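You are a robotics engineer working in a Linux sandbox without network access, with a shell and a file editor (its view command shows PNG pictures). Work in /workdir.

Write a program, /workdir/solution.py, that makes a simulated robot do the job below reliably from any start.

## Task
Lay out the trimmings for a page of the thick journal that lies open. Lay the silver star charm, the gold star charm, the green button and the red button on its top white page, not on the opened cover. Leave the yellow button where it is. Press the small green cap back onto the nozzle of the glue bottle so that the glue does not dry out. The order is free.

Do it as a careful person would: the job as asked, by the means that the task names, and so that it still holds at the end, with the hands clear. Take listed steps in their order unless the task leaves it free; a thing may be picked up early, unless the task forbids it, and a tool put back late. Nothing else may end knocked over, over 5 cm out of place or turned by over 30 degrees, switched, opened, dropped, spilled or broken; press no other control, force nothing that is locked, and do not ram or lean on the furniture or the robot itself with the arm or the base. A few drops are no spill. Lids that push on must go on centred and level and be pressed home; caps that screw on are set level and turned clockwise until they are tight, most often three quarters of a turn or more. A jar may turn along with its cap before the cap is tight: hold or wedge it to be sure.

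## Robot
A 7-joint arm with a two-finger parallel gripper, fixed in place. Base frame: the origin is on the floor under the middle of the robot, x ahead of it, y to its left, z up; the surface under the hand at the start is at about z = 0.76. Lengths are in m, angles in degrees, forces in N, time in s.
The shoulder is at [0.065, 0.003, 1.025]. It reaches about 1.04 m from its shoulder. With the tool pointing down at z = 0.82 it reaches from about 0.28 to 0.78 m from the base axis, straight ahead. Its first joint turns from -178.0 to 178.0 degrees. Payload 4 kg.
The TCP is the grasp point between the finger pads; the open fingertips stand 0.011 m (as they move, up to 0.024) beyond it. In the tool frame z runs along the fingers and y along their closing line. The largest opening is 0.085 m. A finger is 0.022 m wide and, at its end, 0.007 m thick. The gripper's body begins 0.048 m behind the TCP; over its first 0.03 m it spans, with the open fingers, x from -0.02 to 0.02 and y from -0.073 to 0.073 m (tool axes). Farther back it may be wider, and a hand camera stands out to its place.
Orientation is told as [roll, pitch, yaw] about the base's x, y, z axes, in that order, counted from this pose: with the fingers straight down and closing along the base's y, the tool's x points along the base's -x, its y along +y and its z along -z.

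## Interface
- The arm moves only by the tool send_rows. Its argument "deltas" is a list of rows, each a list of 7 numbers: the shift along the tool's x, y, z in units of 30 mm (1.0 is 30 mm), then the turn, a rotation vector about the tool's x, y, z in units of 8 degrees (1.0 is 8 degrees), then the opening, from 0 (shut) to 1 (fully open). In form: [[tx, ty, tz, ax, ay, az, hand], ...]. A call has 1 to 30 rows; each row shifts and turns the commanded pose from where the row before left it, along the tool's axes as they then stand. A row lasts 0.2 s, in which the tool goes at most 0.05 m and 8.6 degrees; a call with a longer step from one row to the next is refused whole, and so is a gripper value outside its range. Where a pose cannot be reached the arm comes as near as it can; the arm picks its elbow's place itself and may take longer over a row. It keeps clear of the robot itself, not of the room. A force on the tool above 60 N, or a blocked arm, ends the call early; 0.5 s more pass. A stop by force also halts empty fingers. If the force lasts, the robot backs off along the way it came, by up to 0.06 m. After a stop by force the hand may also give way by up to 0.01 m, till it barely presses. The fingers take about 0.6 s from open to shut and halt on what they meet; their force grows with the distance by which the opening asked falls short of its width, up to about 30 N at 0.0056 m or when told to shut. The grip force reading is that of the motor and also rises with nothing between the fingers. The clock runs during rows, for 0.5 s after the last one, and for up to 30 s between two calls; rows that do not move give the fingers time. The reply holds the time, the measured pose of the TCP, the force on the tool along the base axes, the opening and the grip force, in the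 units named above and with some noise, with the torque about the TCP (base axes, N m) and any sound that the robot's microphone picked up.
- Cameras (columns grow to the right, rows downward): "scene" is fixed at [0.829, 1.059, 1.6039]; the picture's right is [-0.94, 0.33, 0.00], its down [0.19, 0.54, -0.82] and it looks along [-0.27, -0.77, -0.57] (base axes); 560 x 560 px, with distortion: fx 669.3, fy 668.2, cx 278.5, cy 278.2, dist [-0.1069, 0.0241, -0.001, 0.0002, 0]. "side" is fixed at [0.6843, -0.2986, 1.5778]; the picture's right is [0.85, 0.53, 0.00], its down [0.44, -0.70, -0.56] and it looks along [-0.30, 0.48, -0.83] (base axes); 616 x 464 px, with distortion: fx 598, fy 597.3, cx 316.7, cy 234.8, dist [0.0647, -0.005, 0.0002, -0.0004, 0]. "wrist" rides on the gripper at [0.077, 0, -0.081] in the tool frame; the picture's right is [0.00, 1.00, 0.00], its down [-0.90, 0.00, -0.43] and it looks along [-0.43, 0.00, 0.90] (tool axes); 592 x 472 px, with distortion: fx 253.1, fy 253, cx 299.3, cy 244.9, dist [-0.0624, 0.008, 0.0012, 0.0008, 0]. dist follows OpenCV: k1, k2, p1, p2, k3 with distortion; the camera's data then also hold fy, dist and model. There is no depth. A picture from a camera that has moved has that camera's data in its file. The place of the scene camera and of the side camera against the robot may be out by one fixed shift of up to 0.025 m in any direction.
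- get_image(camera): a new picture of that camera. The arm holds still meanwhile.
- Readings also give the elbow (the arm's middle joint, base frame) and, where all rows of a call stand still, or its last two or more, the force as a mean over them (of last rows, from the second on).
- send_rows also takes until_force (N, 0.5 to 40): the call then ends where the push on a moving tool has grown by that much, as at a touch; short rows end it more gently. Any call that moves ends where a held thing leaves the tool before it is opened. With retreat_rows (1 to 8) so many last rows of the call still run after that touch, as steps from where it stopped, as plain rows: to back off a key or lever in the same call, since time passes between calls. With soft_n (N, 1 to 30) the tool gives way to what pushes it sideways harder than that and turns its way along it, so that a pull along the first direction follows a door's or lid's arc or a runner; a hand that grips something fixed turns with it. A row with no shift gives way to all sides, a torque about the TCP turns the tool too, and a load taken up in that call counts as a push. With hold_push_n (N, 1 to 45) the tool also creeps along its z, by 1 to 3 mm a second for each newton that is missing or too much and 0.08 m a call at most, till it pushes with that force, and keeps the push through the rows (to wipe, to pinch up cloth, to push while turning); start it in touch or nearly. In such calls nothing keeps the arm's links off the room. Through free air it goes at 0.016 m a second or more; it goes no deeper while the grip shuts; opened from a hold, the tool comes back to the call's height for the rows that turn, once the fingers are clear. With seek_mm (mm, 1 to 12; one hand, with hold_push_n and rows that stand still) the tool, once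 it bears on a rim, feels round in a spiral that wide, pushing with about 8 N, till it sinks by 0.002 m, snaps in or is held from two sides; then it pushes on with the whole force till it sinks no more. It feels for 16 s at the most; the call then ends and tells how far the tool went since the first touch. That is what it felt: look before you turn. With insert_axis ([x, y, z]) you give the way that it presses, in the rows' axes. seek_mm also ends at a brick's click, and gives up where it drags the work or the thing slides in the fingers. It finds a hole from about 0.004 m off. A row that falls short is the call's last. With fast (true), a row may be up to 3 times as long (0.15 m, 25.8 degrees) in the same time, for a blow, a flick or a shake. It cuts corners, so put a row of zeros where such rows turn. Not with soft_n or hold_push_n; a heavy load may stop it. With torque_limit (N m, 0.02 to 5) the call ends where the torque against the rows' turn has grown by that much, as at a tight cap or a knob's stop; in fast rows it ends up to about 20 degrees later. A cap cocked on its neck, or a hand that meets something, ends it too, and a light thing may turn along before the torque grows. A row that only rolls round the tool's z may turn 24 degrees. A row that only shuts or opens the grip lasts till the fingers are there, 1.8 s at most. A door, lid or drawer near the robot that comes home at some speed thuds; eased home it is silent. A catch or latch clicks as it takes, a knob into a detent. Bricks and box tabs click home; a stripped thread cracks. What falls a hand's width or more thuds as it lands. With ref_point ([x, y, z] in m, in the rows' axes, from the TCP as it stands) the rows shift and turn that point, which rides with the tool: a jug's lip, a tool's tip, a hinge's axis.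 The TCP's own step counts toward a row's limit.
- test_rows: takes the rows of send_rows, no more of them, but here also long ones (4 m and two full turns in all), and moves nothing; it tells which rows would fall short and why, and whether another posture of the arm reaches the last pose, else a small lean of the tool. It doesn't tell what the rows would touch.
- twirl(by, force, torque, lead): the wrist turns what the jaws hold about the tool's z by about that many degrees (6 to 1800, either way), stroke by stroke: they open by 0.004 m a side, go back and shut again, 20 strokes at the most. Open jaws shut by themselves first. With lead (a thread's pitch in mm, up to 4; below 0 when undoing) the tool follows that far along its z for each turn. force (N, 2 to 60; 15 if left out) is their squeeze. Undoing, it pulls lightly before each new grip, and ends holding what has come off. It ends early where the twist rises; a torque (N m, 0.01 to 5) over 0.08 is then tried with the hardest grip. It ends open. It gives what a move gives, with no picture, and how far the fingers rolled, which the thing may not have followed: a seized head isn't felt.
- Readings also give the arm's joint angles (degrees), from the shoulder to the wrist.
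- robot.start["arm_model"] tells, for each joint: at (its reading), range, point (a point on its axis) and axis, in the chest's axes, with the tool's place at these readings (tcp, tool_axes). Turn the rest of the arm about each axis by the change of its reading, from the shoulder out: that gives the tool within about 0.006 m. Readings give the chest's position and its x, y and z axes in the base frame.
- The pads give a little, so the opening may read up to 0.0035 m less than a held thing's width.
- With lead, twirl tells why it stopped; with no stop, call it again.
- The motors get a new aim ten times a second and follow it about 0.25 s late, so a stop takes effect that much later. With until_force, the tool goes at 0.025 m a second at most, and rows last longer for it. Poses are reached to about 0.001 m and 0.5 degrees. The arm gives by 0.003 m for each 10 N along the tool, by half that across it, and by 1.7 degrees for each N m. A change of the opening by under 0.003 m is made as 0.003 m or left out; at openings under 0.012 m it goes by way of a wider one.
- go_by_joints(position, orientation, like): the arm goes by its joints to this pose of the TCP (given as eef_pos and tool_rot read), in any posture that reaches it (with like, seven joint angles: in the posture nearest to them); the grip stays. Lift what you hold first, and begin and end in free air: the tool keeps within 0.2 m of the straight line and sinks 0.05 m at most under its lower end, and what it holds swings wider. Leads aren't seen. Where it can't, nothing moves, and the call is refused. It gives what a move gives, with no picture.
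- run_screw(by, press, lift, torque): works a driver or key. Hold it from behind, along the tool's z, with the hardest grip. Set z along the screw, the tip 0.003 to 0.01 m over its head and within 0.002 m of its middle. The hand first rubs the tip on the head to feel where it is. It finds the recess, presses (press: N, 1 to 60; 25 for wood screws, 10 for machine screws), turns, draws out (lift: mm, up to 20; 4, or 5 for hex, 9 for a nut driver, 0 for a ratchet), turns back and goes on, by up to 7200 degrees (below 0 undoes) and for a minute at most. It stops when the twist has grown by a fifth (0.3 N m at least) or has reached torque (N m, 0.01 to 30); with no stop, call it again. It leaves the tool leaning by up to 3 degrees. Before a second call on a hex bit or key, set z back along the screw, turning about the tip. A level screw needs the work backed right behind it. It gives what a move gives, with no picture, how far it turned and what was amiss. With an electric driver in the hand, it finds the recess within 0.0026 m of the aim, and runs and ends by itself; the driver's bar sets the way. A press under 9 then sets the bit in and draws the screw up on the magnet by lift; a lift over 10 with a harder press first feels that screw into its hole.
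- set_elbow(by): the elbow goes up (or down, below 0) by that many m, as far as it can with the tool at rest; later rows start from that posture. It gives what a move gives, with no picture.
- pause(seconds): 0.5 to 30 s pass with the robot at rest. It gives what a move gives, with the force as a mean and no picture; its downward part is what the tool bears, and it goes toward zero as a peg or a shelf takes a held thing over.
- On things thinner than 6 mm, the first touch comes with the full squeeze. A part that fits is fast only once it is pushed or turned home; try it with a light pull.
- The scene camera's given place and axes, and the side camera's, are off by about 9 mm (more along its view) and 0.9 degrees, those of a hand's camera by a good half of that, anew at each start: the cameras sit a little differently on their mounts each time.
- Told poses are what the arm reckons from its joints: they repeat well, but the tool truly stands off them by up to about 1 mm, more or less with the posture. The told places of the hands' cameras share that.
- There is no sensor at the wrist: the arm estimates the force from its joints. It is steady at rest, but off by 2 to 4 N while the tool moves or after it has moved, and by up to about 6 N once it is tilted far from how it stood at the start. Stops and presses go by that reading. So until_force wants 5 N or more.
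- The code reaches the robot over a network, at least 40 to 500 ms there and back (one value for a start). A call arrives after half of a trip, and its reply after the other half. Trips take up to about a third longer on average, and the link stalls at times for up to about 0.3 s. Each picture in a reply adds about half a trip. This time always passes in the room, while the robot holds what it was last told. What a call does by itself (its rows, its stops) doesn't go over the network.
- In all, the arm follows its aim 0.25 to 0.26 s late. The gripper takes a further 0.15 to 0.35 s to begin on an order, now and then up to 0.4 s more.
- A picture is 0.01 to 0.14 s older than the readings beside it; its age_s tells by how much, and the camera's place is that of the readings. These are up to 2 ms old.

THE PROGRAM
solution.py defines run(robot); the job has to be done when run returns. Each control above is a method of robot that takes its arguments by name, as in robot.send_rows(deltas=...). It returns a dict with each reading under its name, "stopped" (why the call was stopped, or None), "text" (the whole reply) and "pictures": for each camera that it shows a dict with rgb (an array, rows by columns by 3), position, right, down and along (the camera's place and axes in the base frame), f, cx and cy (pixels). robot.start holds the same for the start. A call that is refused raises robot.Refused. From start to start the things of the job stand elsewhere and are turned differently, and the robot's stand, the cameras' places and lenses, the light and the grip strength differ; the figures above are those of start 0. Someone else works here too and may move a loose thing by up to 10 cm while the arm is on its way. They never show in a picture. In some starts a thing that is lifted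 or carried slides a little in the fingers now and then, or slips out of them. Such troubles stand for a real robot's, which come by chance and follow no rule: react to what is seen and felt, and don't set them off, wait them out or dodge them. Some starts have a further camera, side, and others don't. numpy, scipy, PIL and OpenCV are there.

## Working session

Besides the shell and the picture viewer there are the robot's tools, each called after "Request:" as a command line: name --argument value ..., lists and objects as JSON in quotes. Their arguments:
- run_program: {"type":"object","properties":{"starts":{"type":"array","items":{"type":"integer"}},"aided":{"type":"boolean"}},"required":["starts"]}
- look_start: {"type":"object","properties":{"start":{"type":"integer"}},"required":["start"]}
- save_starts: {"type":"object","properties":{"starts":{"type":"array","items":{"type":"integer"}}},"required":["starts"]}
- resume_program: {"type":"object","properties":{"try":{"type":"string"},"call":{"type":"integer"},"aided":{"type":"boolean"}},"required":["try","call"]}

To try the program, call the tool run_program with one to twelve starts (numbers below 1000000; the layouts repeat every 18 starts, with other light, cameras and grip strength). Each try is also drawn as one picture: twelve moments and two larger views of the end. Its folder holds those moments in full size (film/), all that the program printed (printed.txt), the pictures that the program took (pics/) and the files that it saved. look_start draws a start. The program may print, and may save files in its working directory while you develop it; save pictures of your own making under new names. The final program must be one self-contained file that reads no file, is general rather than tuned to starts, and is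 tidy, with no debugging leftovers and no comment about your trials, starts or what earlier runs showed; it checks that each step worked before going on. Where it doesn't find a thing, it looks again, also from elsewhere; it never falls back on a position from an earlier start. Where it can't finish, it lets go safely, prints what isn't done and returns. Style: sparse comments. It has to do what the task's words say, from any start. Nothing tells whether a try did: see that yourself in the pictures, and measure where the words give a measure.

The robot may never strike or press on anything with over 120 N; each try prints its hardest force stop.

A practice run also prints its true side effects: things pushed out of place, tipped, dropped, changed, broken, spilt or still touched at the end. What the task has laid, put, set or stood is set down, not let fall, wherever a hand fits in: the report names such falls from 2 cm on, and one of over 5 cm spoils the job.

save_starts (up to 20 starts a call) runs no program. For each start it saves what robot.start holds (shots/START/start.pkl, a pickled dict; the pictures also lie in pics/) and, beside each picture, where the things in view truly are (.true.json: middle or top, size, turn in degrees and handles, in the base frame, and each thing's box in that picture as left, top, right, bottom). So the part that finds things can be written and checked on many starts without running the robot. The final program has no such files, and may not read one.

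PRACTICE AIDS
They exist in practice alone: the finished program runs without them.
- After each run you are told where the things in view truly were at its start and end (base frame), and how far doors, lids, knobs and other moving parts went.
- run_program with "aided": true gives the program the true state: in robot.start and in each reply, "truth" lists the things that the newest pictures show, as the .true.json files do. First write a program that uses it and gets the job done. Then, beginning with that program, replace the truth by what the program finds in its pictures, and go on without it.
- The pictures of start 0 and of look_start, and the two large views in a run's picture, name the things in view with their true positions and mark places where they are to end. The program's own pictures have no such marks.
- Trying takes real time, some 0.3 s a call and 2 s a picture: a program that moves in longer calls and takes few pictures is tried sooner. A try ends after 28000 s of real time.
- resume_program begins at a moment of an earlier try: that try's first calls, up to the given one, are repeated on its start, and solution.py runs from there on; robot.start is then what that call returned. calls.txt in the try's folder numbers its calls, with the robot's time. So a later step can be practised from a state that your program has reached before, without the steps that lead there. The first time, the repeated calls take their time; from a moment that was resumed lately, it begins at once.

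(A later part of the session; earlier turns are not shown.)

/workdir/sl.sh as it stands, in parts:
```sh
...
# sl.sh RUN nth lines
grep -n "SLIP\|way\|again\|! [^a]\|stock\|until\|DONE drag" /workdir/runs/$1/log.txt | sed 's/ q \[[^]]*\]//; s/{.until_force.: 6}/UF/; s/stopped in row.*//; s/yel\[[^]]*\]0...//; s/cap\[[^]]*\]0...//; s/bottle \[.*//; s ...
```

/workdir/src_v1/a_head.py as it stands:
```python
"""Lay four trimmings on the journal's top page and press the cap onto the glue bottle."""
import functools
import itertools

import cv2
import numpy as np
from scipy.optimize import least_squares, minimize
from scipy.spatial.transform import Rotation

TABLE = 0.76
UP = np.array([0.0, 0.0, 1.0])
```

```bash
cd /workdir && grep -n "bottle True\|way\|DONE drag\|DONE grasp\|DONE lay" runs/022_start38/log.txt | cut -c1-110 | head -34; n=$(grep -n "DONE drag" runs/022_start38/log.txt | head -1 | cut -d: -f1); sed -n "$((n-23)),$((n+52))p" runs/022_start38/log.txt | grep "send" | sed 's/ q \[[^]]*\]//; s/{.until_force.: 6}/UF/; s/stopped in row.*//' | awk -F'[][]' '{split($2,a,","); if(a[3]<1.0) print}' | cut -c1-110
```

```text
24:  bottle True [0.3653, 0.0395, 0.8986]
26:  way [0.4806, -0.1856, 0.7834] -11.81 0.0 0.029 None cost 0.0681 rank 0
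36:DONE grasp [] False
37:  way [0.6687, 0.1943, 0.8454] -12.2974 0.0 0.029 None cost 0.0512 rank 0
50:DONE lay ['star'] False
52:  way [0.2807, -0.0164, 0.7747] -17.2236 -4.0 0.085 [-0.0, -0.03, 0.0] cost 3.3179 rank 0
55:  bottle True [0.3655, 0.0395, 0.8985]
72:  bottle True [0.3655, 0.0395, 0.8995]
74:DONE drag ['star'] False
77:  way [0.2797, -0.0222, 0.7747] -18.7235 -4.0 0.085 [-0.0, -0.03, 0.0] cost 4.3039 rank 0
80:  bottle True [0.3652, 0.0395, 0.8985]
97:  bottle True [0.3654, 0.0395, 0.8994]
99:DONE drag ['star'] False
101:  way [0.2959, -0.0089, 0.7834] -19.9324 0.0 0.029 None cost 2.1174 rank 0
104:  bottle True [0.3654, 0.0393, 0.8985]
111:DONE grasp ['star'] False
112:  way [0.6967, 0.16, 0.8454] -15.8976 0.0 0.029 None cost 0.0595 rank 0
125:DONE lay ['star', 'star'] False
127:  way [0.3856, -0.2474, 0.7834] -13.2307 0.0 0.029 None cost 0.003 rank 0
130:  bottle True [0.3657, 0.0394, 0.8985]
137:DONE grasp ['star', 'star'] False
138:  way [0.7257, 0.1227, 0.8454] -9.5559 0.0 0.029 None cost 0.0419 rank 0
151:DONE lay ['star', 'star', 'green button'] False
153:  way [0.4736, -0.1115, 0.7834] -9.0925 0.0 0.029 None cost 0.0006 rank 0
164:DONE grasp ['star', 'star', 'green button'] False
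165:  way [0.7044, 0.2235, 0.8454] -0.8735 0.0 0.029 None cost 0.0536 rank 0
178:DONE lay ['star', 'star', 'green button', 'red button'] False
180:  way [0.4196, -0.1045, 0.7889] 1.7876 0.0 0.022 None cost 0.0032 rank 0
183:  bottle True [0.3654, 0.0395, 0.8984]
190:DONE grasp ['star', 'star', 'green button', 'red button'] False
191:  way [0.3655, 0.0396, 0.9426] 7.366 0.0 None None cost 0.0585 rank 0
194:  bottle True [0.3638, 0.0393, 0.8986]
    send 6  at [0.2813, -0.0171, 0.8192] turn -17 lean -4.3 w 0.0853 F [-0.7, -0.4, 1.5] t 113.9  
    send 2  at [0.28, -0.0156, 0.7895] turn -17 lean -4.2 w 0.0853 F [-0.3, -0.1, 1.8] t 115.6  
    send 14 UF at [0.2803, -0.0153, 0.7744] turn -17 lean -4.1 w 0.0853 F [0.0, -1.9, 2.1] t 117.8 
    send 1  at [0.2807, -0.0151, 0.7732] turn -17 lean -4.0 w 0.0856 F [1.0, -0.3, 8.4] t 118.8  
    send 8  at [0.2803, -0.0452, 0.7719] turn -17 lean -4.3 w 0.0853 F [-0.5, 0.8, 3.1] t 121.2  
    send 3  at [0.2799, -0.0457, 0.7813] turn -17 lean -4.3 w 0.0853 F [-1.0, -0.3, -0.6] t 122.7  
    send 3  at [0.2799, -0.0458, 0.8263] turn -17 lean -4.3 w 0.0853 F [-0.5, -0.6, 0.2] t 124.2  
    send 6  at [0.2796, -0.0211, 0.8199] turn -19 lean -4.1 w 0.0853 F [-1.0, -0.2, 1.9] t 156.3  
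    send 2  at [0.2785, -0.0226, 0.7893] turn -19 lean -4.1 w 0.0853 F [-1.1, 0.4, 0.9] t 158.2  
    send 14 UF at [0.2791, -0.0221, 0.7742] turn -19 lean -4.1 w 0.0853 F [0.1, 0.6, 0.5] t 160.2 
    send 1  at [0.2791, -0.0216, 0.7735] turn -19 lean -3.7 w 0.0856 F [-0.1, 1.9, 8.5] t 161.2  
    send 8  at [0.2788, -0.0514, 0.7733] turn -19 lean -3.8 w 0.0856 F [-0.1, 2.8, 9.1] t 163.7  
    send 3  at [0.279, -0.0525, 0.7802] turn -19 lean -4.1 w 0.0853 F [-0.9, 0.4, -0.4] t 165.4  
    send 3  at [0.2784, -0.0525, 0.8257] turn -19 lean -3.8 w 0.0853 F [-0.2, 0.5, 0.3] t 166.9  
    send 5  at [0.2951, -0.0091, 0.8291] turn -20 lean -0.4 w 0.0284 F [0.2, 0.2, 2.0] t 192.9  
    send 2  at [0.2945, -0.0085, 0.7947] turn -20 lean -0.5 w 0.0284 F [-0.6, -0.3, 0.6] t 194.8  
    send 5 UF at [0.2954, -0.0092, 0.7838] turn -20 lean -0.3 w 0.0284 F [-0.5, -0.2, 1.0] t 196.6 
    send 2  at [0.2955, -0.0093, 0.7842] turn -20 lean -0.3 w 0.0223 F [-0.7, 0.0, 1.3] t 198.2  
    send 25  at [0.6962, 0.16, 0.8614] turn -16 lean 0.1 w 0.0223 F [0.5, 0.4, 1.3] t 208.2  
    send 7 UF at [0.696, 0.1597, 0.8466] turn -16 lean 0.1 w 0.0223 F [-0.7, -0.3, 1.4] t 211.6 
    send 2  at [0.696, 0.1597, 0.8465] turn -16 lean 0.1 w 0.0281 F [-0.5, -0.2, 0.8] t 213.2  
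    send 3  at [0.6966, 0.1591, 0.8902] turn -16 lean 0.1 w 0.0281 F [1.1, -0.2, 0.6] t 214.7  
    send 3  at [0.6965, 0.159, 0.9355] turn -16 lean 0.1 w 0.0281 F [-0.5, 0.3, 0.8] t 216.8  
```

```bash
cd /workdir && wc -l src/*.py && cat mk.sh && cat src/a_head.py src/b_view.py src/f_arm.py
```

```text
   14 src/a_head.py
  140 src/b_view.py
  159 src/c_flat.py
  141 src/d_solid.py
  112 src/e_page.py
  130 src/f_arm.py
  160 src/g_plan.py
  116 src/h_scene.py
  402 src/i_job.py
 1374 total
#!/bin/bash
cd /workdir; cat src/*.py > solution.py; for f in "$@"; do cat dev/$f.py >> solution.py; done; python -m py_compile solution.py && wc -l solution.py
"""Lay four trimmings on the journal's top page and press the cap onto the glue bottle."""
import collections
import contextlib
import functools
import itertools
import re

import cv2
import numpy as np
from scipy.optimize import least_squares, minimize
from scipy.spatial.transform import Rotation

TABLE = 0.76
UP = np.array([0.0, 0.0, 1.0])


# ---------------------------------------------------------------- pictures

class View:
    """One picture with its camera; `mount` is the shared correction of that camera's place."""

    def __init__(self, picture, mount, tool=None, width=0.085):
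        self.rgb = np.ascontiguousarray(picture["rgb"][:, :, :3], np.uint8)
        self.told_at = np.array(picture["position"], float)
        axes = np.array([picture["right"], picture["down"], picture["along"]], float).T
        self.told_axes = Rotation.from_matrix(axes).as_matrix()
        self.focal = np.array([picture["f"], picture.get("fy", picture["f"])], float)
        self.middle = np.array([picture["cx"], picture["cy"]], float)
        self.dist = np.array(picture.get("dist", np.zeros(5)), float)
        self.tool, self.width, self.blobs = tool, width, None
        self.remount(mount)

    def remount(self, mount):
        self.at = self.told_at + self.told_axes @ mount[:3]
        self.axes = self.told_axes @ Rotation.from_rotvec(mount[3:]).as_matrix()
        self._free = None

    def project(self, points):
        local = (np.asarray(points, float) - self.at) @ self.axes
        depth = np.maximum(local[..., 2], 1e-6)
        x, y = np.clip(local[..., 0] / depth, -2, 2), np.clip(local[..., 1] / depth, -2, 2)
        k1, k2, p1, p2, k3 = self.dist
        r2 = x * x + y * y
        gain = 1 + r2 * (k1 + r2 * (k2 + r2 * k3))
        bent = np.stack([x * gain + 2 * p1 * x * y + p2 * (r2 + 2 * x * x),
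                         y * gain + p1 * (r2 + 2 * y * y) + 2 * p2 * x * y], -1)
        return np.where(local[..., 2:] > 0.01, bent * self.focal + self.middle, -1e4)

    def local_rays(self, pixels):
        flat = (np.asarray(pixels, float).reshape(-1, 1, 2) - self.middle) / self.focal
        flat = cv2.undistortPointsIter(flat, np.eye(3), self.dist, None, None, (3, 30, 1e-9))
        return unit(np.c_[flat.reshape(-1, 2), np.ones(len(flat))])

    def on_level(self, pixels, z):
        rays = self.local_rays(pixels) @ self.axes.T
        return self.at + rays * ((z - self.at[2]) / np.minimum(rays[:, 2], -1e-3))[:, None]

    @property
    def free(self):
        """Where the picture is not covered by the hand."""
        if self._free is None:
            self._free = np.ones(self.rgb.shape[:2], np.uint8)
            if self.tool is not None:
                place, axes = self.tool
                for corners in finger_boxes(self.width):
                    pixels = self.project(place + corners[corners[:, 2] > -0.2] @ axes.T)
                    cv2.fillConvexPoly(self._free, cv2.convexHull(pixels.round().astype(np.int32)), 0)
                self._free = cv2.erode(self._free, np.ones((5, 5), np.uint8))
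        return self._free

    def sample(self, points, image=None):
        """The picture's values at a grid of points in space, and which of them are seen."""
        pixels = self.project(points).astype(np.float32)
        values = cv2.remap(self.rgb if image is None else image, pixels, None, cv2.INTER_LINEAR,
                           borderMode=cv2.BORDER_REPLICATE)
        return values, cv2.remap(self.free, pixels, None, cv2.INTER_NEAREST) > 0


def unit(v):
    return v / np.linalg.norm(v, axis=-1, keepdims=True)


def box(xs, ys, zs):
    return np.array(list(itertools.product(xs, ys, zs)), float)


def tip_reach(width):
    """How far the fingertips stand beyond the TCP."""
    return float(np.interp(width, [0.02, 0.034, 0.051, 0.07, 0.085], [0.024, 0.0231, 0.0208, 0.0165, 0.011]))


def finger_boxes(width):
    """Convex pieces that enclose the fingers and their links, in the tool frame."""
    tip, half = tip_reach(width), width / 2
    pieces = [box((-0.03, 0.03), (-0.04, 0.04), (-0.075, -0.06))]
    for side in (-1, 1):
        pad = box((-0.011, 0.011), (half, half + 0.0075), (tip, tip - 0.038))
        back = np.r_[box((-0.008, 0.008), (half + 0.007, half + 0.013), (tip - 0.008,)),
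                     box((-0.014, 0.014), (half, half + 0.021), (tip - 0.04,))]
        links = np.r_[box((-0.02, 0.02), (half + 0.001, half + 0.023), (tip - 0.04,)),
                      box((-0.02, 0.02), (half - 0.001,), (tip - 0.052,)),
                      box((-0.02, 0.02), (0.006, 0.058 + half * 0.35), (-0.05, -0.07))]
        pieces += [p * (1, side, 1) for p in (pad, back, links)]
    return pieces


def level_grid(low, high, z, step):
    """Points of a level rectangle; rows run along y and columns along x."""
    x, y = np.meshgrid(np.arange(low[0], high[0] + step / 2, step), np.arange(low[1], high[1] + step / 2, step))
    return np.dstack([x, y, np.full_like(x, z)])


def calibrate(views):
    """The wrist camera's mount, from making the rays to matched features meet."""
    sift = cv2.SIFT_create(900, contrastThreshold=0.02)
    features = []
    for view in views:
        mask = cv2.erode(view.free, np.ones((15, 15), np.uint8))
        keys, marks = sift.detectAndCompute(cv2.cvtColor(view.rgb, cv2.COLOR_RGB2GRAY), mask)
        if len(keys) > 10:
            # SIFT's doubled first octave shifts its points by a quarter pixel.
            features.append((view, view.local_rays(cv2.KeyPoint_convert(keys) - 0.25), marks))
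    pairs = []
    for (a, rays_a, marks_a), (b, rays_b, marks_b) in itertools.combinations(features, 2):
        if not 0.05 < np.linalg.norm(a.at - b.at) < 0.45:
            continue
        found = [(m.queryIdx, m.trainIdx) for m, n in cv2.BFMatcher().knnMatch(marks_a, marks_b, k=2)
                 if m.distance < 0.75 * n.distance]
        if len(found) >= 10:
            i, j = np.array(found).T
            pairs.append((a, b, rays_a[i], rays_b[j]))

    def misses(mount, pair):
        a, b, rays_a, rays_b = pair
        turn = Rotation.from_rotvec(mount[3:]).as_matrix()
        u, v = rays_a @ (a.told_axes @ turn).T, rays_b @ (b.told_axes @ turn).T
        base = b.told_at - a.told_at + (b.told_axes - a.told_axes) @ mount[:3]
        across = np.cross(base, v)
        slope = np.hypot(np.linalg.norm(across, axis=1), np.linalg.norm(np.cross(base, u), axis=1))
        return (u * across).sum(1) / slope * a.focal[0]

    mount = np.zeros(6)
    for gate, scale in ((14, 3.0), (4, 1.0), (2, 0.5)):
        kept = [(a, b, u[good], v[good]) for a, b, u, v in pairs
                for good in [np.abs(misses(mount, (a, b, u, v))) < gate] if good.sum() >= 8]
        if len(kept) < 6:
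            return None

        def residuals(m):
            soft = [scale * np.arctan(misses(m, p) / scale) * min(1, 40 / len(p[2])) ** 0.5 for p in kept]
            return np.concatenate(soft + [m[:3] / 0.008, m[3:] / 0.015])

        mount = least_squares(residuals, mount, x_scale=0.002).x
    return mount


# ---------------------------------------------------------------- arm

SHOULDER = np.array([0.06, 0.0, 1.025])
HAND_LENGTH, NEAREST, FARTHEST = 0.3095, 0.245, 0.718
HIGH, LOW, NEAR = 1.05, 0.98, 0.045


class Trouble(Exception):
    """A step did not work out."""


def orientation(turn, lean):
    """Tool axes with the camera's side toward `turn` and the fingertips leaning that way by `lean`."""
    angles = np.stack([-np.asarray(lean), turn], -1)
    return Rotation.from_euler("yz", angles, degrees=True).as_matrix() @ np.diag([1.0, -1.0, -1.0])


def bearing(at):
    return float(np.degrees(np.arctan2(at[1] - SHOULDER[1], at[0] - SHOULDER[0])))


def wrapped(angle, period=360.0):
    return (angle + period / 2) % period - period / 2


def stretch(at, axes):
    """How far the wrist is from the shoulder."""
    return np.linalg.norm(at - HAND_LENGTH * axes[..., 2] - SHOULDER, axis=-1)


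def hover_over(at, axes, z=HIGH):
    """The place at height z that is nearest to being over `at` and within reach."""
    wrist = np.array([at[0], at[1], z]) - HAND_LENGTH * axes[:, 2] - SHOULDER
    excess = np.hypot(*wrist[:2]) - np.sqrt(max((FARTHEST - 0.01) ** 2 - wrist[2] ** 2, 0.01))
    return np.array([*(at[:2] - max(excess, 0) * unit(wrist[:2])), z])


class Arm:
    def __init__(self, robot):
        self.robot, self.reading = robot, robot.start
        self.opening, self.holding = 0.0865, False
        self.mount, self.turn, self.snapped = np.zeros(6), 0.0, False

    @property
    def at(self):
        return np.array(self.reading["eef_pos"], float)

    @property
    def axes(self):
        return Rotation.from_euler("xyz", self.reading["tool_rot"], degrees=True).as_matrix() @ np.diag([-1.0, 1.0, -1.0])

    @property
    def width(self):
        return self.reading["grip_width"]

    @property
    def lean(self):
        return np.degrees(np.arctan2(self.axes[2, 0], -self.axes[2, 2]))

    def rows(self, stops, step=0.045, swing=7.5):
        """Rows that lead along straight lines through stops of (place, turn, lean)."""
        rows, at, axes, angles = [], self.at, self.axes, np.array([self.turn, self.lean])
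        for goal, *goal_angles in stops:
            change = goal_angles - angles
            count = int(max(np.linalg.norm(goal - at) / step, np.linalg.norm(change) / swing)) + 1
            for i in range(1, count + 1):
                ahead = orientation(*(angles + change * i / count))
                twist = Rotation.from_matrix(axes.T @ ahead).as_rotvec(degrees=True)
                rows.append([*map(float, np.r_[(goal - at) @ axes / count / 0.03, twist / 8]), self.opening / 0.0865])
                axes = ahead
            at, angles = goal, angles + change
        return rows

    def send(self, rows, **options):
        for first in range(0, len(rows), 23):
            self.reading = self.robot.send_rows(deltas=rows[first:first + 23], **options)
            self.turn += wrapped(np.degrees(np.arctan2(self.axes[0, 1], -self.axes[1, 1])) - self.turn)
            for sound in re.findall("snap|click|pop", self.reading["text"].partition("heard")[2]):
                self.snapped = sound != "pop"
            if self.holding and self.width < 0.004:
                self.holding = False
                raise Trouble("it slipped from the fingers")
            if self.reading["stopped"]:
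                return True
        return False

    def follow(self, stops, step):
        if self.send(self.rows(stops, step)) and np.linalg.norm(self.reading["force"]) > 20:
            raise Trouble("the hand met something")

    def move(self, goal, turn=None, lean=None, within=0.004, step=0.045):
        stop = (np.asarray(goal, float), self.turn if turn is None else turn, self.lean if lean is None else lean)
        for _ in range(3):
            self.follow([stop], step)
            miss = np.linalg.norm(self.at - stop[0]) + 0.001 * max(abs(self.turn - stop[1]) + abs(self.lean - stop[2]) - 1, 0)
            if miss < within:
                return
        if miss > max(within, 0.004):
            raise Trouble("the arm fell short")

    def shift(self, by):
        """Shift the arm's aim slowly, keeping whatever push it has."""
        self.send(self.rows([(self.at + by, self.turn, self.lean)], 0.004))

    def feel_down(self, goal, beyond, step=0.004):
        """Sink toward `goal` until something is touched; returns how far above it that was, or None."""
        for _ in range(3):
            before = self.at[2]
            if not self.send(self.rows([(goal - beyond * UP, self.turn, self.lean)], step), until_force=6):
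                return None
            if self.at[2] < goal[2] + 0.003 or before - self.at[2] < 0.001:
                break
        return self.at[2] - goal[2]

    def grip(self, opening):
        self.opening, self.holding = opening, False
        self.send([[0.0] * 6 + [opening / 0.0865]] * 2)

    def unfold(self):
        """Take up a plain posture with the elbow up, from which rows reach the whole table."""
        at = np.array([0.5, 0.1, HIGH + 0.03])
        self.reading = self.robot.go_by_joints(position=at.tolist(), orientation=[0, 0, -180],
                                               like=[bearing(at), 20, 0, 85, 0, 75, -bearing(at)])
        self.turn = 0.0

    def look(self):
        picture = self.robot.get_image(camera="wrist")["pictures"]["wrist"]
        return View(picture, self.mount, (self.at, self.axes), self.width)
```

```bash
cd /workdir && cat src/g_plan.py src/h_scene.py
```

```text
# ---------------------------------------------------------------- choosing a way

STROKE = 0.03


@functools.lru_cache(None)
def hand_points(width):
    """Points of the hand's underside in the tool frame."""
    tip, half = tip_reach(width), width / 2

    def plate(x, y, z, step=0.009):
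        return box(*(np.linspace(a, b, int((b - a) / step) + 2) for a, b in (x, y)), (z,))

    disc = plate((-0.04, 0.04), (0, 0.04), -0.065)
    disc[:, :2] *= np.minimum(1, 0.04 / np.maximum(np.hypot(disc[:, 0], disc[:, 1]), 1e-6))[:, None]
    points = np.concatenate([
        plate((-0.011, 0.011), (half, half + 0.0075), tip, 0.004),
        plate((-0.008, 0.008), (half + 0.007, half + 0.013), tip - 0.008),
        plate((-0.013, 0.013), (half, half + 0.017), tip - 0.024),
        plate((-0.02, 0.02), (half, half + 0.023), tip - 0.04),
        plate((-0.02, 0.02), (half + 0.02, half + 0.04), -0.035),
        plate((-0.02, 0.02), (0.04, 0.058 + 0.35 * half), -0.05), disc,
        plate((-0.058, -0.03), (0, 0.02), -0.085),
        plate((0.06, 0.104), (0, 0.022), -0.072, 0.015),
        plate((0.03, 0.085), (0, 0.049), -0.135, 0.015),
        *(plate((-0.058, 0.05), (0, 0.045), z, 0.025) for z in (-0.14, -0.19, -0.25, -0.32))])
    return np.r_[points, points * (1, -1, 1)]


def gap_to_bottle(points, bottle):
    radius = np.interp(points[..., 2], [0.885, 0.9, 0.91, 0.915], [0.019, 0.014, 0.014, 0.007])
    beside = np.linalg.norm(points[..., :2] - bottle[:2], axis=-1) - radius
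    return np.maximum(beside, points[..., 2] - 0.936).min(-1)


def gap_to_thing(points, thing):
    radius, height = (0.007, 0.021) if is_standing(thing) else (0.012, 0.013 if thing["kind"] == "cap" else 0.005)
    beside = np.linalg.norm(points[..., :2] - thing["at"][:2], axis=-1) - radius
    return np.maximum(beside, points[..., 2] - thing["floor"] - height).min(-1)


def journal_under(points, page):
    """The journal's greatest height under points, and how far outside its outline they are."""
    u, w = np.moveaxis((points - page["at"]) @ page_frame(page).T, -1, 0)
    top = np.interp(u, [-0.176, -0.06, 0.06], [0.781, 0.828, 0.858 if page["raised"] else 0.826])
    return top, np.maximum(np.abs(u + 0.057) - 0.119, np.where(u < -0.064, np.abs(w - 0.003) - 0.098, np.abs(w) - 0.09))


def gap_to_journal(points, page):
    top, outside = journal_under(points, page)
    return np.maximum(outside, points[..., 2] - top).min(-1)


def gap_to_spine(points, page):
    return np.maximum((points - page["at"]) @ page_frame(page)[0] + 0.06, points[..., 2] - SPINE_Z).min(-1)


def floor_normal(thing, page):
    """Straight up, except on the opened cover, which slopes away from the spine."""
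    across = page_frame(page)[0]
    on_cover = thing["floor"] > TABLE + 0.025 and across @ (thing["at"] - page["at"]) < -0.07
    return unit(UP - 0.4 * on_cover * across)


def clutter_around(views, wood, thing):
    """A function that tells how far points are from whatever covers the table beside a thing."""
    step = 0.001
    grid = level_grid(thing["at"][:2] - 0.08, thing["at"][:2] + 0.08, TABLE + HALF_THICK, step)
    bare = cv2.morphologyEx(np.uint8(bare_table(views, wood, grid)), cv2.MORPH_OPEN, np.ones((7, 7), np.uint8))
    bare[np.linalg.norm(grid[:, :, :2] - thing["at"][:2], axis=2) < 0.014] = 1
    bare = cv2.morphologyEx(bare, cv2.MORPH_CLOSE, np.ones((5, 5), np.uint8))
    distance = (cv2.distanceTransform(bare, cv2.DIST_L2, 5) - cv2.distanceTransform(1 - bare, cv2.DIST_L2, 5)) * step

    def gap(points):
        cells = np.clip(((points[..., :2] - grid[0, 0, :2]) / step).round().astype(int), 0, len(grid) - 1)
        return np.maximum(distance[cells[..., 1], cells[..., 0]], points[..., 2] - TABLE - 0.014).min(-1)

    return gap


def way_out(at, obstacles, scene):
    """The level stroke that takes a thing to where there is most room, but not toward the table's edge."""
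    strokes = STROKE * np.c_[ROUND, np.zeros(len(ROUND))]
    strokes = strokes[at[0] + strokes[:, 0] > min(scene.edge, at[0]) - 0.003]
    places = at + strokes[:, None] * [[0.6], [1.0]]
    rooms = [gap(places) for gap, _ in obstacles] + [gap_to_bottle(places, scene.bottle) - 0.045]
    if on_page(scene.page, at, -0.005):
        rooms.append(page_margin(scene.page, places).min(-1))
    return strokes[np.exp(-np.array(rooms) / 0.015).sum(0).argmin()]


def ways_in(tips, width, turns, leans, shifts, bottle, obstacles, preference, aside=0.0, stroke=None):
    """Poses that bring the fingers' lowest corner to the height of `tips`, around that place, the best first.

    `obstacles` are pairs of a gap function and the gap that is wanted. With `aside` the hand stands that far
    along its closing line; with `stroke` it has room to go on by that."""
    turn, lean, shift = box(turns, leans, shifts).T
    axes = orientation(turn, lean)
    ahead = np.c_[np.cos(np.radians(turn)), np.sin(np.radians(turn)), 0 * turn]
    goal = tips + shift[:, None] * ahead + aside * axes[:, :, 1] - tip_reach(width) * axes[:, :, 2]
    goal += 0.011 * np.abs(axes[:, 2:, 0]) * UP
    hand = np.einsum("nij,pj->npi", axes, hand_points(width))
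    if stroke is not None:
        hand = np.concatenate([hand + part * stroke for part in (0, 0.5, 1)], 1)
    cost = preference(turn, lean, shift) + np.maximum(np.abs(turn - bearing(tips)) - 120, 0) / 60
    usable = (stretch(goal, axes) > NEAREST) & (stretch(goal + NEAR * UP, axes) < FARTHEST)
    for gap, wanted in obstacles:
        cost += 3 * np.maximum(1 - gap(goal[:, None] + hand) / wanted, 0) ** 2
    gaps = np.ones(len(goal))
    if apart(bottle, tips) < 0.25:
        hover = np.array([hover_over(g, a) for g, a in zip(goal, axes)])
        way = [goal] + [goal + NEAR * UP + part * (hover - goal - NEAR * UP) for part in (0.15, 0.3, 0.45)]
        gaps = np.min([gap_to_bottle(place[:, None] + hand, bottle) for place in way], 0)
        cost += 8 * np.maximum(1 - gaps / 0.016, 0) ** 2 + 0.3 * np.maximum(1 - gaps / 0.05, 0)
    return [dict(tips=tips, goal=goal[i], turn=turn[i], lean=lean[i], width=width, stroke=stroke, cost=cost[i])
            for i in np.argsort(cost) if usable[i] and gaps[i] > 0.003]


def path_through(poses, width, scene):
    """Stops along straight legs through poses of (x, y, turn, lean), just clear of what is beneath; and a cost."""
    legs = [np.linspace(a, b, int(np.linalg.norm((b - a) * (1, 1, 0.002, 0.002)) / 0.012) + 2) for a, b in zip(poses, poses[1:])]
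    path, corners = np.concatenate(legs), np.cumsum([len(leg) for leg in legs]) - 1
    along = np.r_[0, np.cumsum(np.linalg.norm(np.diff(path, axis=0) * (1, 1, 0.001, 0.001), axis=1))]
    axes, places = orientation(path[:, 2], path[:, 3]), path[:, :3] * (1, 1, 0)
    hand = places[:, None] + np.einsum("nij,pj->npi", axes, hand_points(width))
    tips = hand[:, :, 2].min(1)
    top, outside = journal_under(hand, scene.page)
    z = (np.where(outside < 0.026, np.maximum(top, 0.818) + 0.012, TABLE + 0.035) - hand[:, :, 2]).max(1)
    gaps = gap_to_bottle(hand + z[:, None, None] * UP, scene.bottle)
    # Less room than usual will do near an end that lies close beside the bottle.
    wanted = [gaps[i] - 0.002 + 0.15 * np.abs(along - along[i]) for i in (0, -1) if gaps[i] > 0.003]
    z = np.where(gaps < np.min(wanted + [np.full_like(z, 0.025)], 0), TABLE + 0.2 - tips, z)
    z = (z - 1.6 * np.abs(along[:, None] - along)).max(1)
    places[:, 2] = z
    reach = stretch(places, axes)
    top, outside = journal_under(places, scene.page)
    # What falls on the sloping cover slides on down to the table.
    fall = z + tips - np.where((outside < 0) & (top > SPINE_Z), top, TABLE)
    lengths = np.hypot(np.diff(along), np.diff(z))
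    cost = lengths @ (1 + 5 * (fall[1:] > 0.045) + 20 * (places[1:, 0] < scene.edge - 0.01))
    cost += 10 * (reach.min() < NEAREST or reach.max() > FARTHEST)
    bends = cv2.approxPolyDP(np.float32(np.c_[np.arange(len(z)) * 0.012, z]), 0.003, False)[:, 0, 0] / 0.012
    return [(places[i], *path[i, 2:]) for i in np.unique(np.r_[0, corners, bends.round()].astype(int))], cost


def low_path(start, end, width, scene):
    """The way to carry a thing on which it has least far to fall."""
    rings = [centre[:2] + radius * ROUND[::2] for centre, radius in ((start, 0.07), (scene.bottle, 0.15), (end, 0.17))]
    found = []
    for detours in ([[]] + [[place] for ring in rings for place in ring], itertools.product(*rings[:2])):
        for places in detours:
            length = np.linalg.norm(np.diff([start[:2], *places, end[:2]], axis=0), axis=1).sum()
            for angles in (start[2:], end[2:]) if length < apart(start, end) + 0.25 else ():
                found.append(path_through([start, *(np.r_[place, angles] for place in places), end], width, scene))
        stops, cost = min(found, key=lambda path: path[1])
        if cost < apart(start, end) + 0.9 or apart(end, scene.bottle) < 0.05:
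            break
    return stops


# ---------------------------------------------------------------- what is where

AREA = np.array([0.2, -0.6]), np.array([0.95, 0.7])
LEVELS = (TABLE, MAT_Z, 0.8, PAGE_Z)
SURVEY = ((0.5, 0.3, -90, 0), (0.48, 0.05, -90, 0), (0.48, -0.2, -90, 0), (0.42, -0.2, 0, 0), (0.44, -0.3, 90, 0),
          (0.48, -0.05, 90, 0), (0.48, 0.2, 90, 0), (0.42, 0.42, 90, 0), (0.38, 0.36, 0, 20), (0.38, 0.1, 0, 20),
          (0.66, 0.15, 0, 25))


class Scene:
    """The places of the things, kept up to date by looking with the hand's camera."""

    def __init__(self, arm):
        self.arm, self.views, self.things = arm, [], []
        self.wood = self.page = self.bottle = self.edge = None
        self.standpoints = itertools.cycle((((0, 0), HIGH), ((0.05, 0.06), HIGH - 0.04), ((0.02, -0.07), HIGH + 0.03)))
        self.capped = False

    def look(self):
        view = self.arm.look()
        self.views = self.views[-30:] + [view]
        return view

    def look_from(self, place, turn, lean, z=HIGH):
        self.arm.move(hover_over(place, orientation(turn, lean), z), turn, lean, within=0.02)
        return self.look()

    def survey(self, levels):
        """Look over the whole table, each time from other places."""
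        shift, z = next(self.standpoints)
        views = [self.look_from(np.add((x, y), shift), turn, lean, z) for x, y, turn, lean in SURVEY]
        if self.wood is None:
            mount = calibrate(self.views)
            if mount is None:
                return
            self.arm.mount, self.wood = mount, wood_colour(views)
            for view in self.views:
                view.remount(mount)
        self.notice_page(views, *AREA)
        self.take_stock(views, *AREA, levels)

    def explore(self):
        for _ in range(3):
            self.survey(LEVELS[:1])
            if self.page is not None and self.bottle is not None:
                # The table's near edge is not seen, but it is no farther away than the nearest thing.
                self.edge = min([self.bottle[0]] + [t["at"][0] for t in self.things])
                return
        raise Trouble("the journal and the bottle were not both found")

    def look_around(self, at, levels=LEVELS, radius=0.17, close=False):
        place = SHOULDER[:2] + unit(at[:2] - SHOULDER[:2]) * max(apart(at, SHOULDER), 0.3)
        side = 1 if self.arm.turn > bearing(at) else -1
        angles = ((135, 0), (45, 0), (-45, 0), (-135, 0)) if close else ((100, 5), (0, 20), (-100, 5))
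        views = [self.look_from(place, bearing(at) + turn * side, lean, LOW if close else HIGH) for turn, lean in angles]
        if apart(self.page["at"], at) < 0.2:
            self.notice_page(views)
        self.take_stock(views, np.maximum(at[:2] - radius, AREA[0]), np.minimum(at[:2] + radius, AREA[1]), levels)
        return views

    def notice_page(self, views, low=None, high=None):
        """Update the page's place if it is seen; tells whether it has moved."""
        before = self.page
        if low is None:
            low, high = before["at"][:2] - 0.11, before["at"][:2] + 0.11
        page = find_page(views, self.wood, low, high)
        if page is None or page["score"] < 0.8:
            return False
        moved = before is None or apart(before["at"], page["at"]) > 0.02
        self.page = dict(page, raised=moved or before["raised"])
        return moved

    def notice_bottle(self, views):
        """Update the bottle's place; tells whether it was seen."""
        found = find_bottle(views, CAPPED if self.capped else COLLAR, *AREA)
        if found:
            self.bottle = found["at"]
        return bool(found)

    def take_stock(self, views, low, high, levels):
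        """Replace what is known of a region by what the views show."""
        found = search_flat(views, low, high, levels)
        if not self.capped:
            found += search_cap(views, low, high, levels)
        self.notice_bottle(views)

        def stale(thing):
            inside = (low <= thing["at"][:2]).all() and (thing["at"][:2] <= high).all()
            searched = min(abs(thing["floor"] - z) for z in levels) < 0.016
            return inside and searched or any(apart(thing["at"], f["at"]) < 0.012 for f in found)

        self.things = [t for t in self.things if not stale(t)] + found
        for thing in found:
            level = min(LEVELS, key=lambda z: abs(z - thing["floor"]))
            if thing["floor"] < TABLE or abs(level - thing["floor"]) < 0.007:
                thing["at"][2] += level - thing["floor"]
                thing["floor"] = level

    def forget(self, thing):
        self.things = [t for t in self.things if t is not thing]

    def neighbours(self, at, but=None):
        return [(functools.partial(gap_to_thing, thing=t), 0.004) for t in self.things
                if t is not but and apart(t["at"], at) < 0.1]

    def find_again(self, thing, radius):
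        """The thing in a new picture, on the level that it is known to be on."""
        view, at = self.arm.look(), thing["at"]
        if thing["kind"] != "cap":
            # Silver hardly stands out from the grey mat.
            return find_outline(view, thing["kind"], at, radius, 0.36 if TABLE + 0.008 < at[2] < 0.79 else 0.52)
        hints = hints_of_solid([view], CAP, at[2], at[:2] - radius, at[:2] + radius)
        found = [weigh_cap([view], np.array([*hint[:2], thing["floor"]]), 0.0003) for hint in hints]
        return max(filter(None, found), key=lambda f: f["score"], default=None)
```

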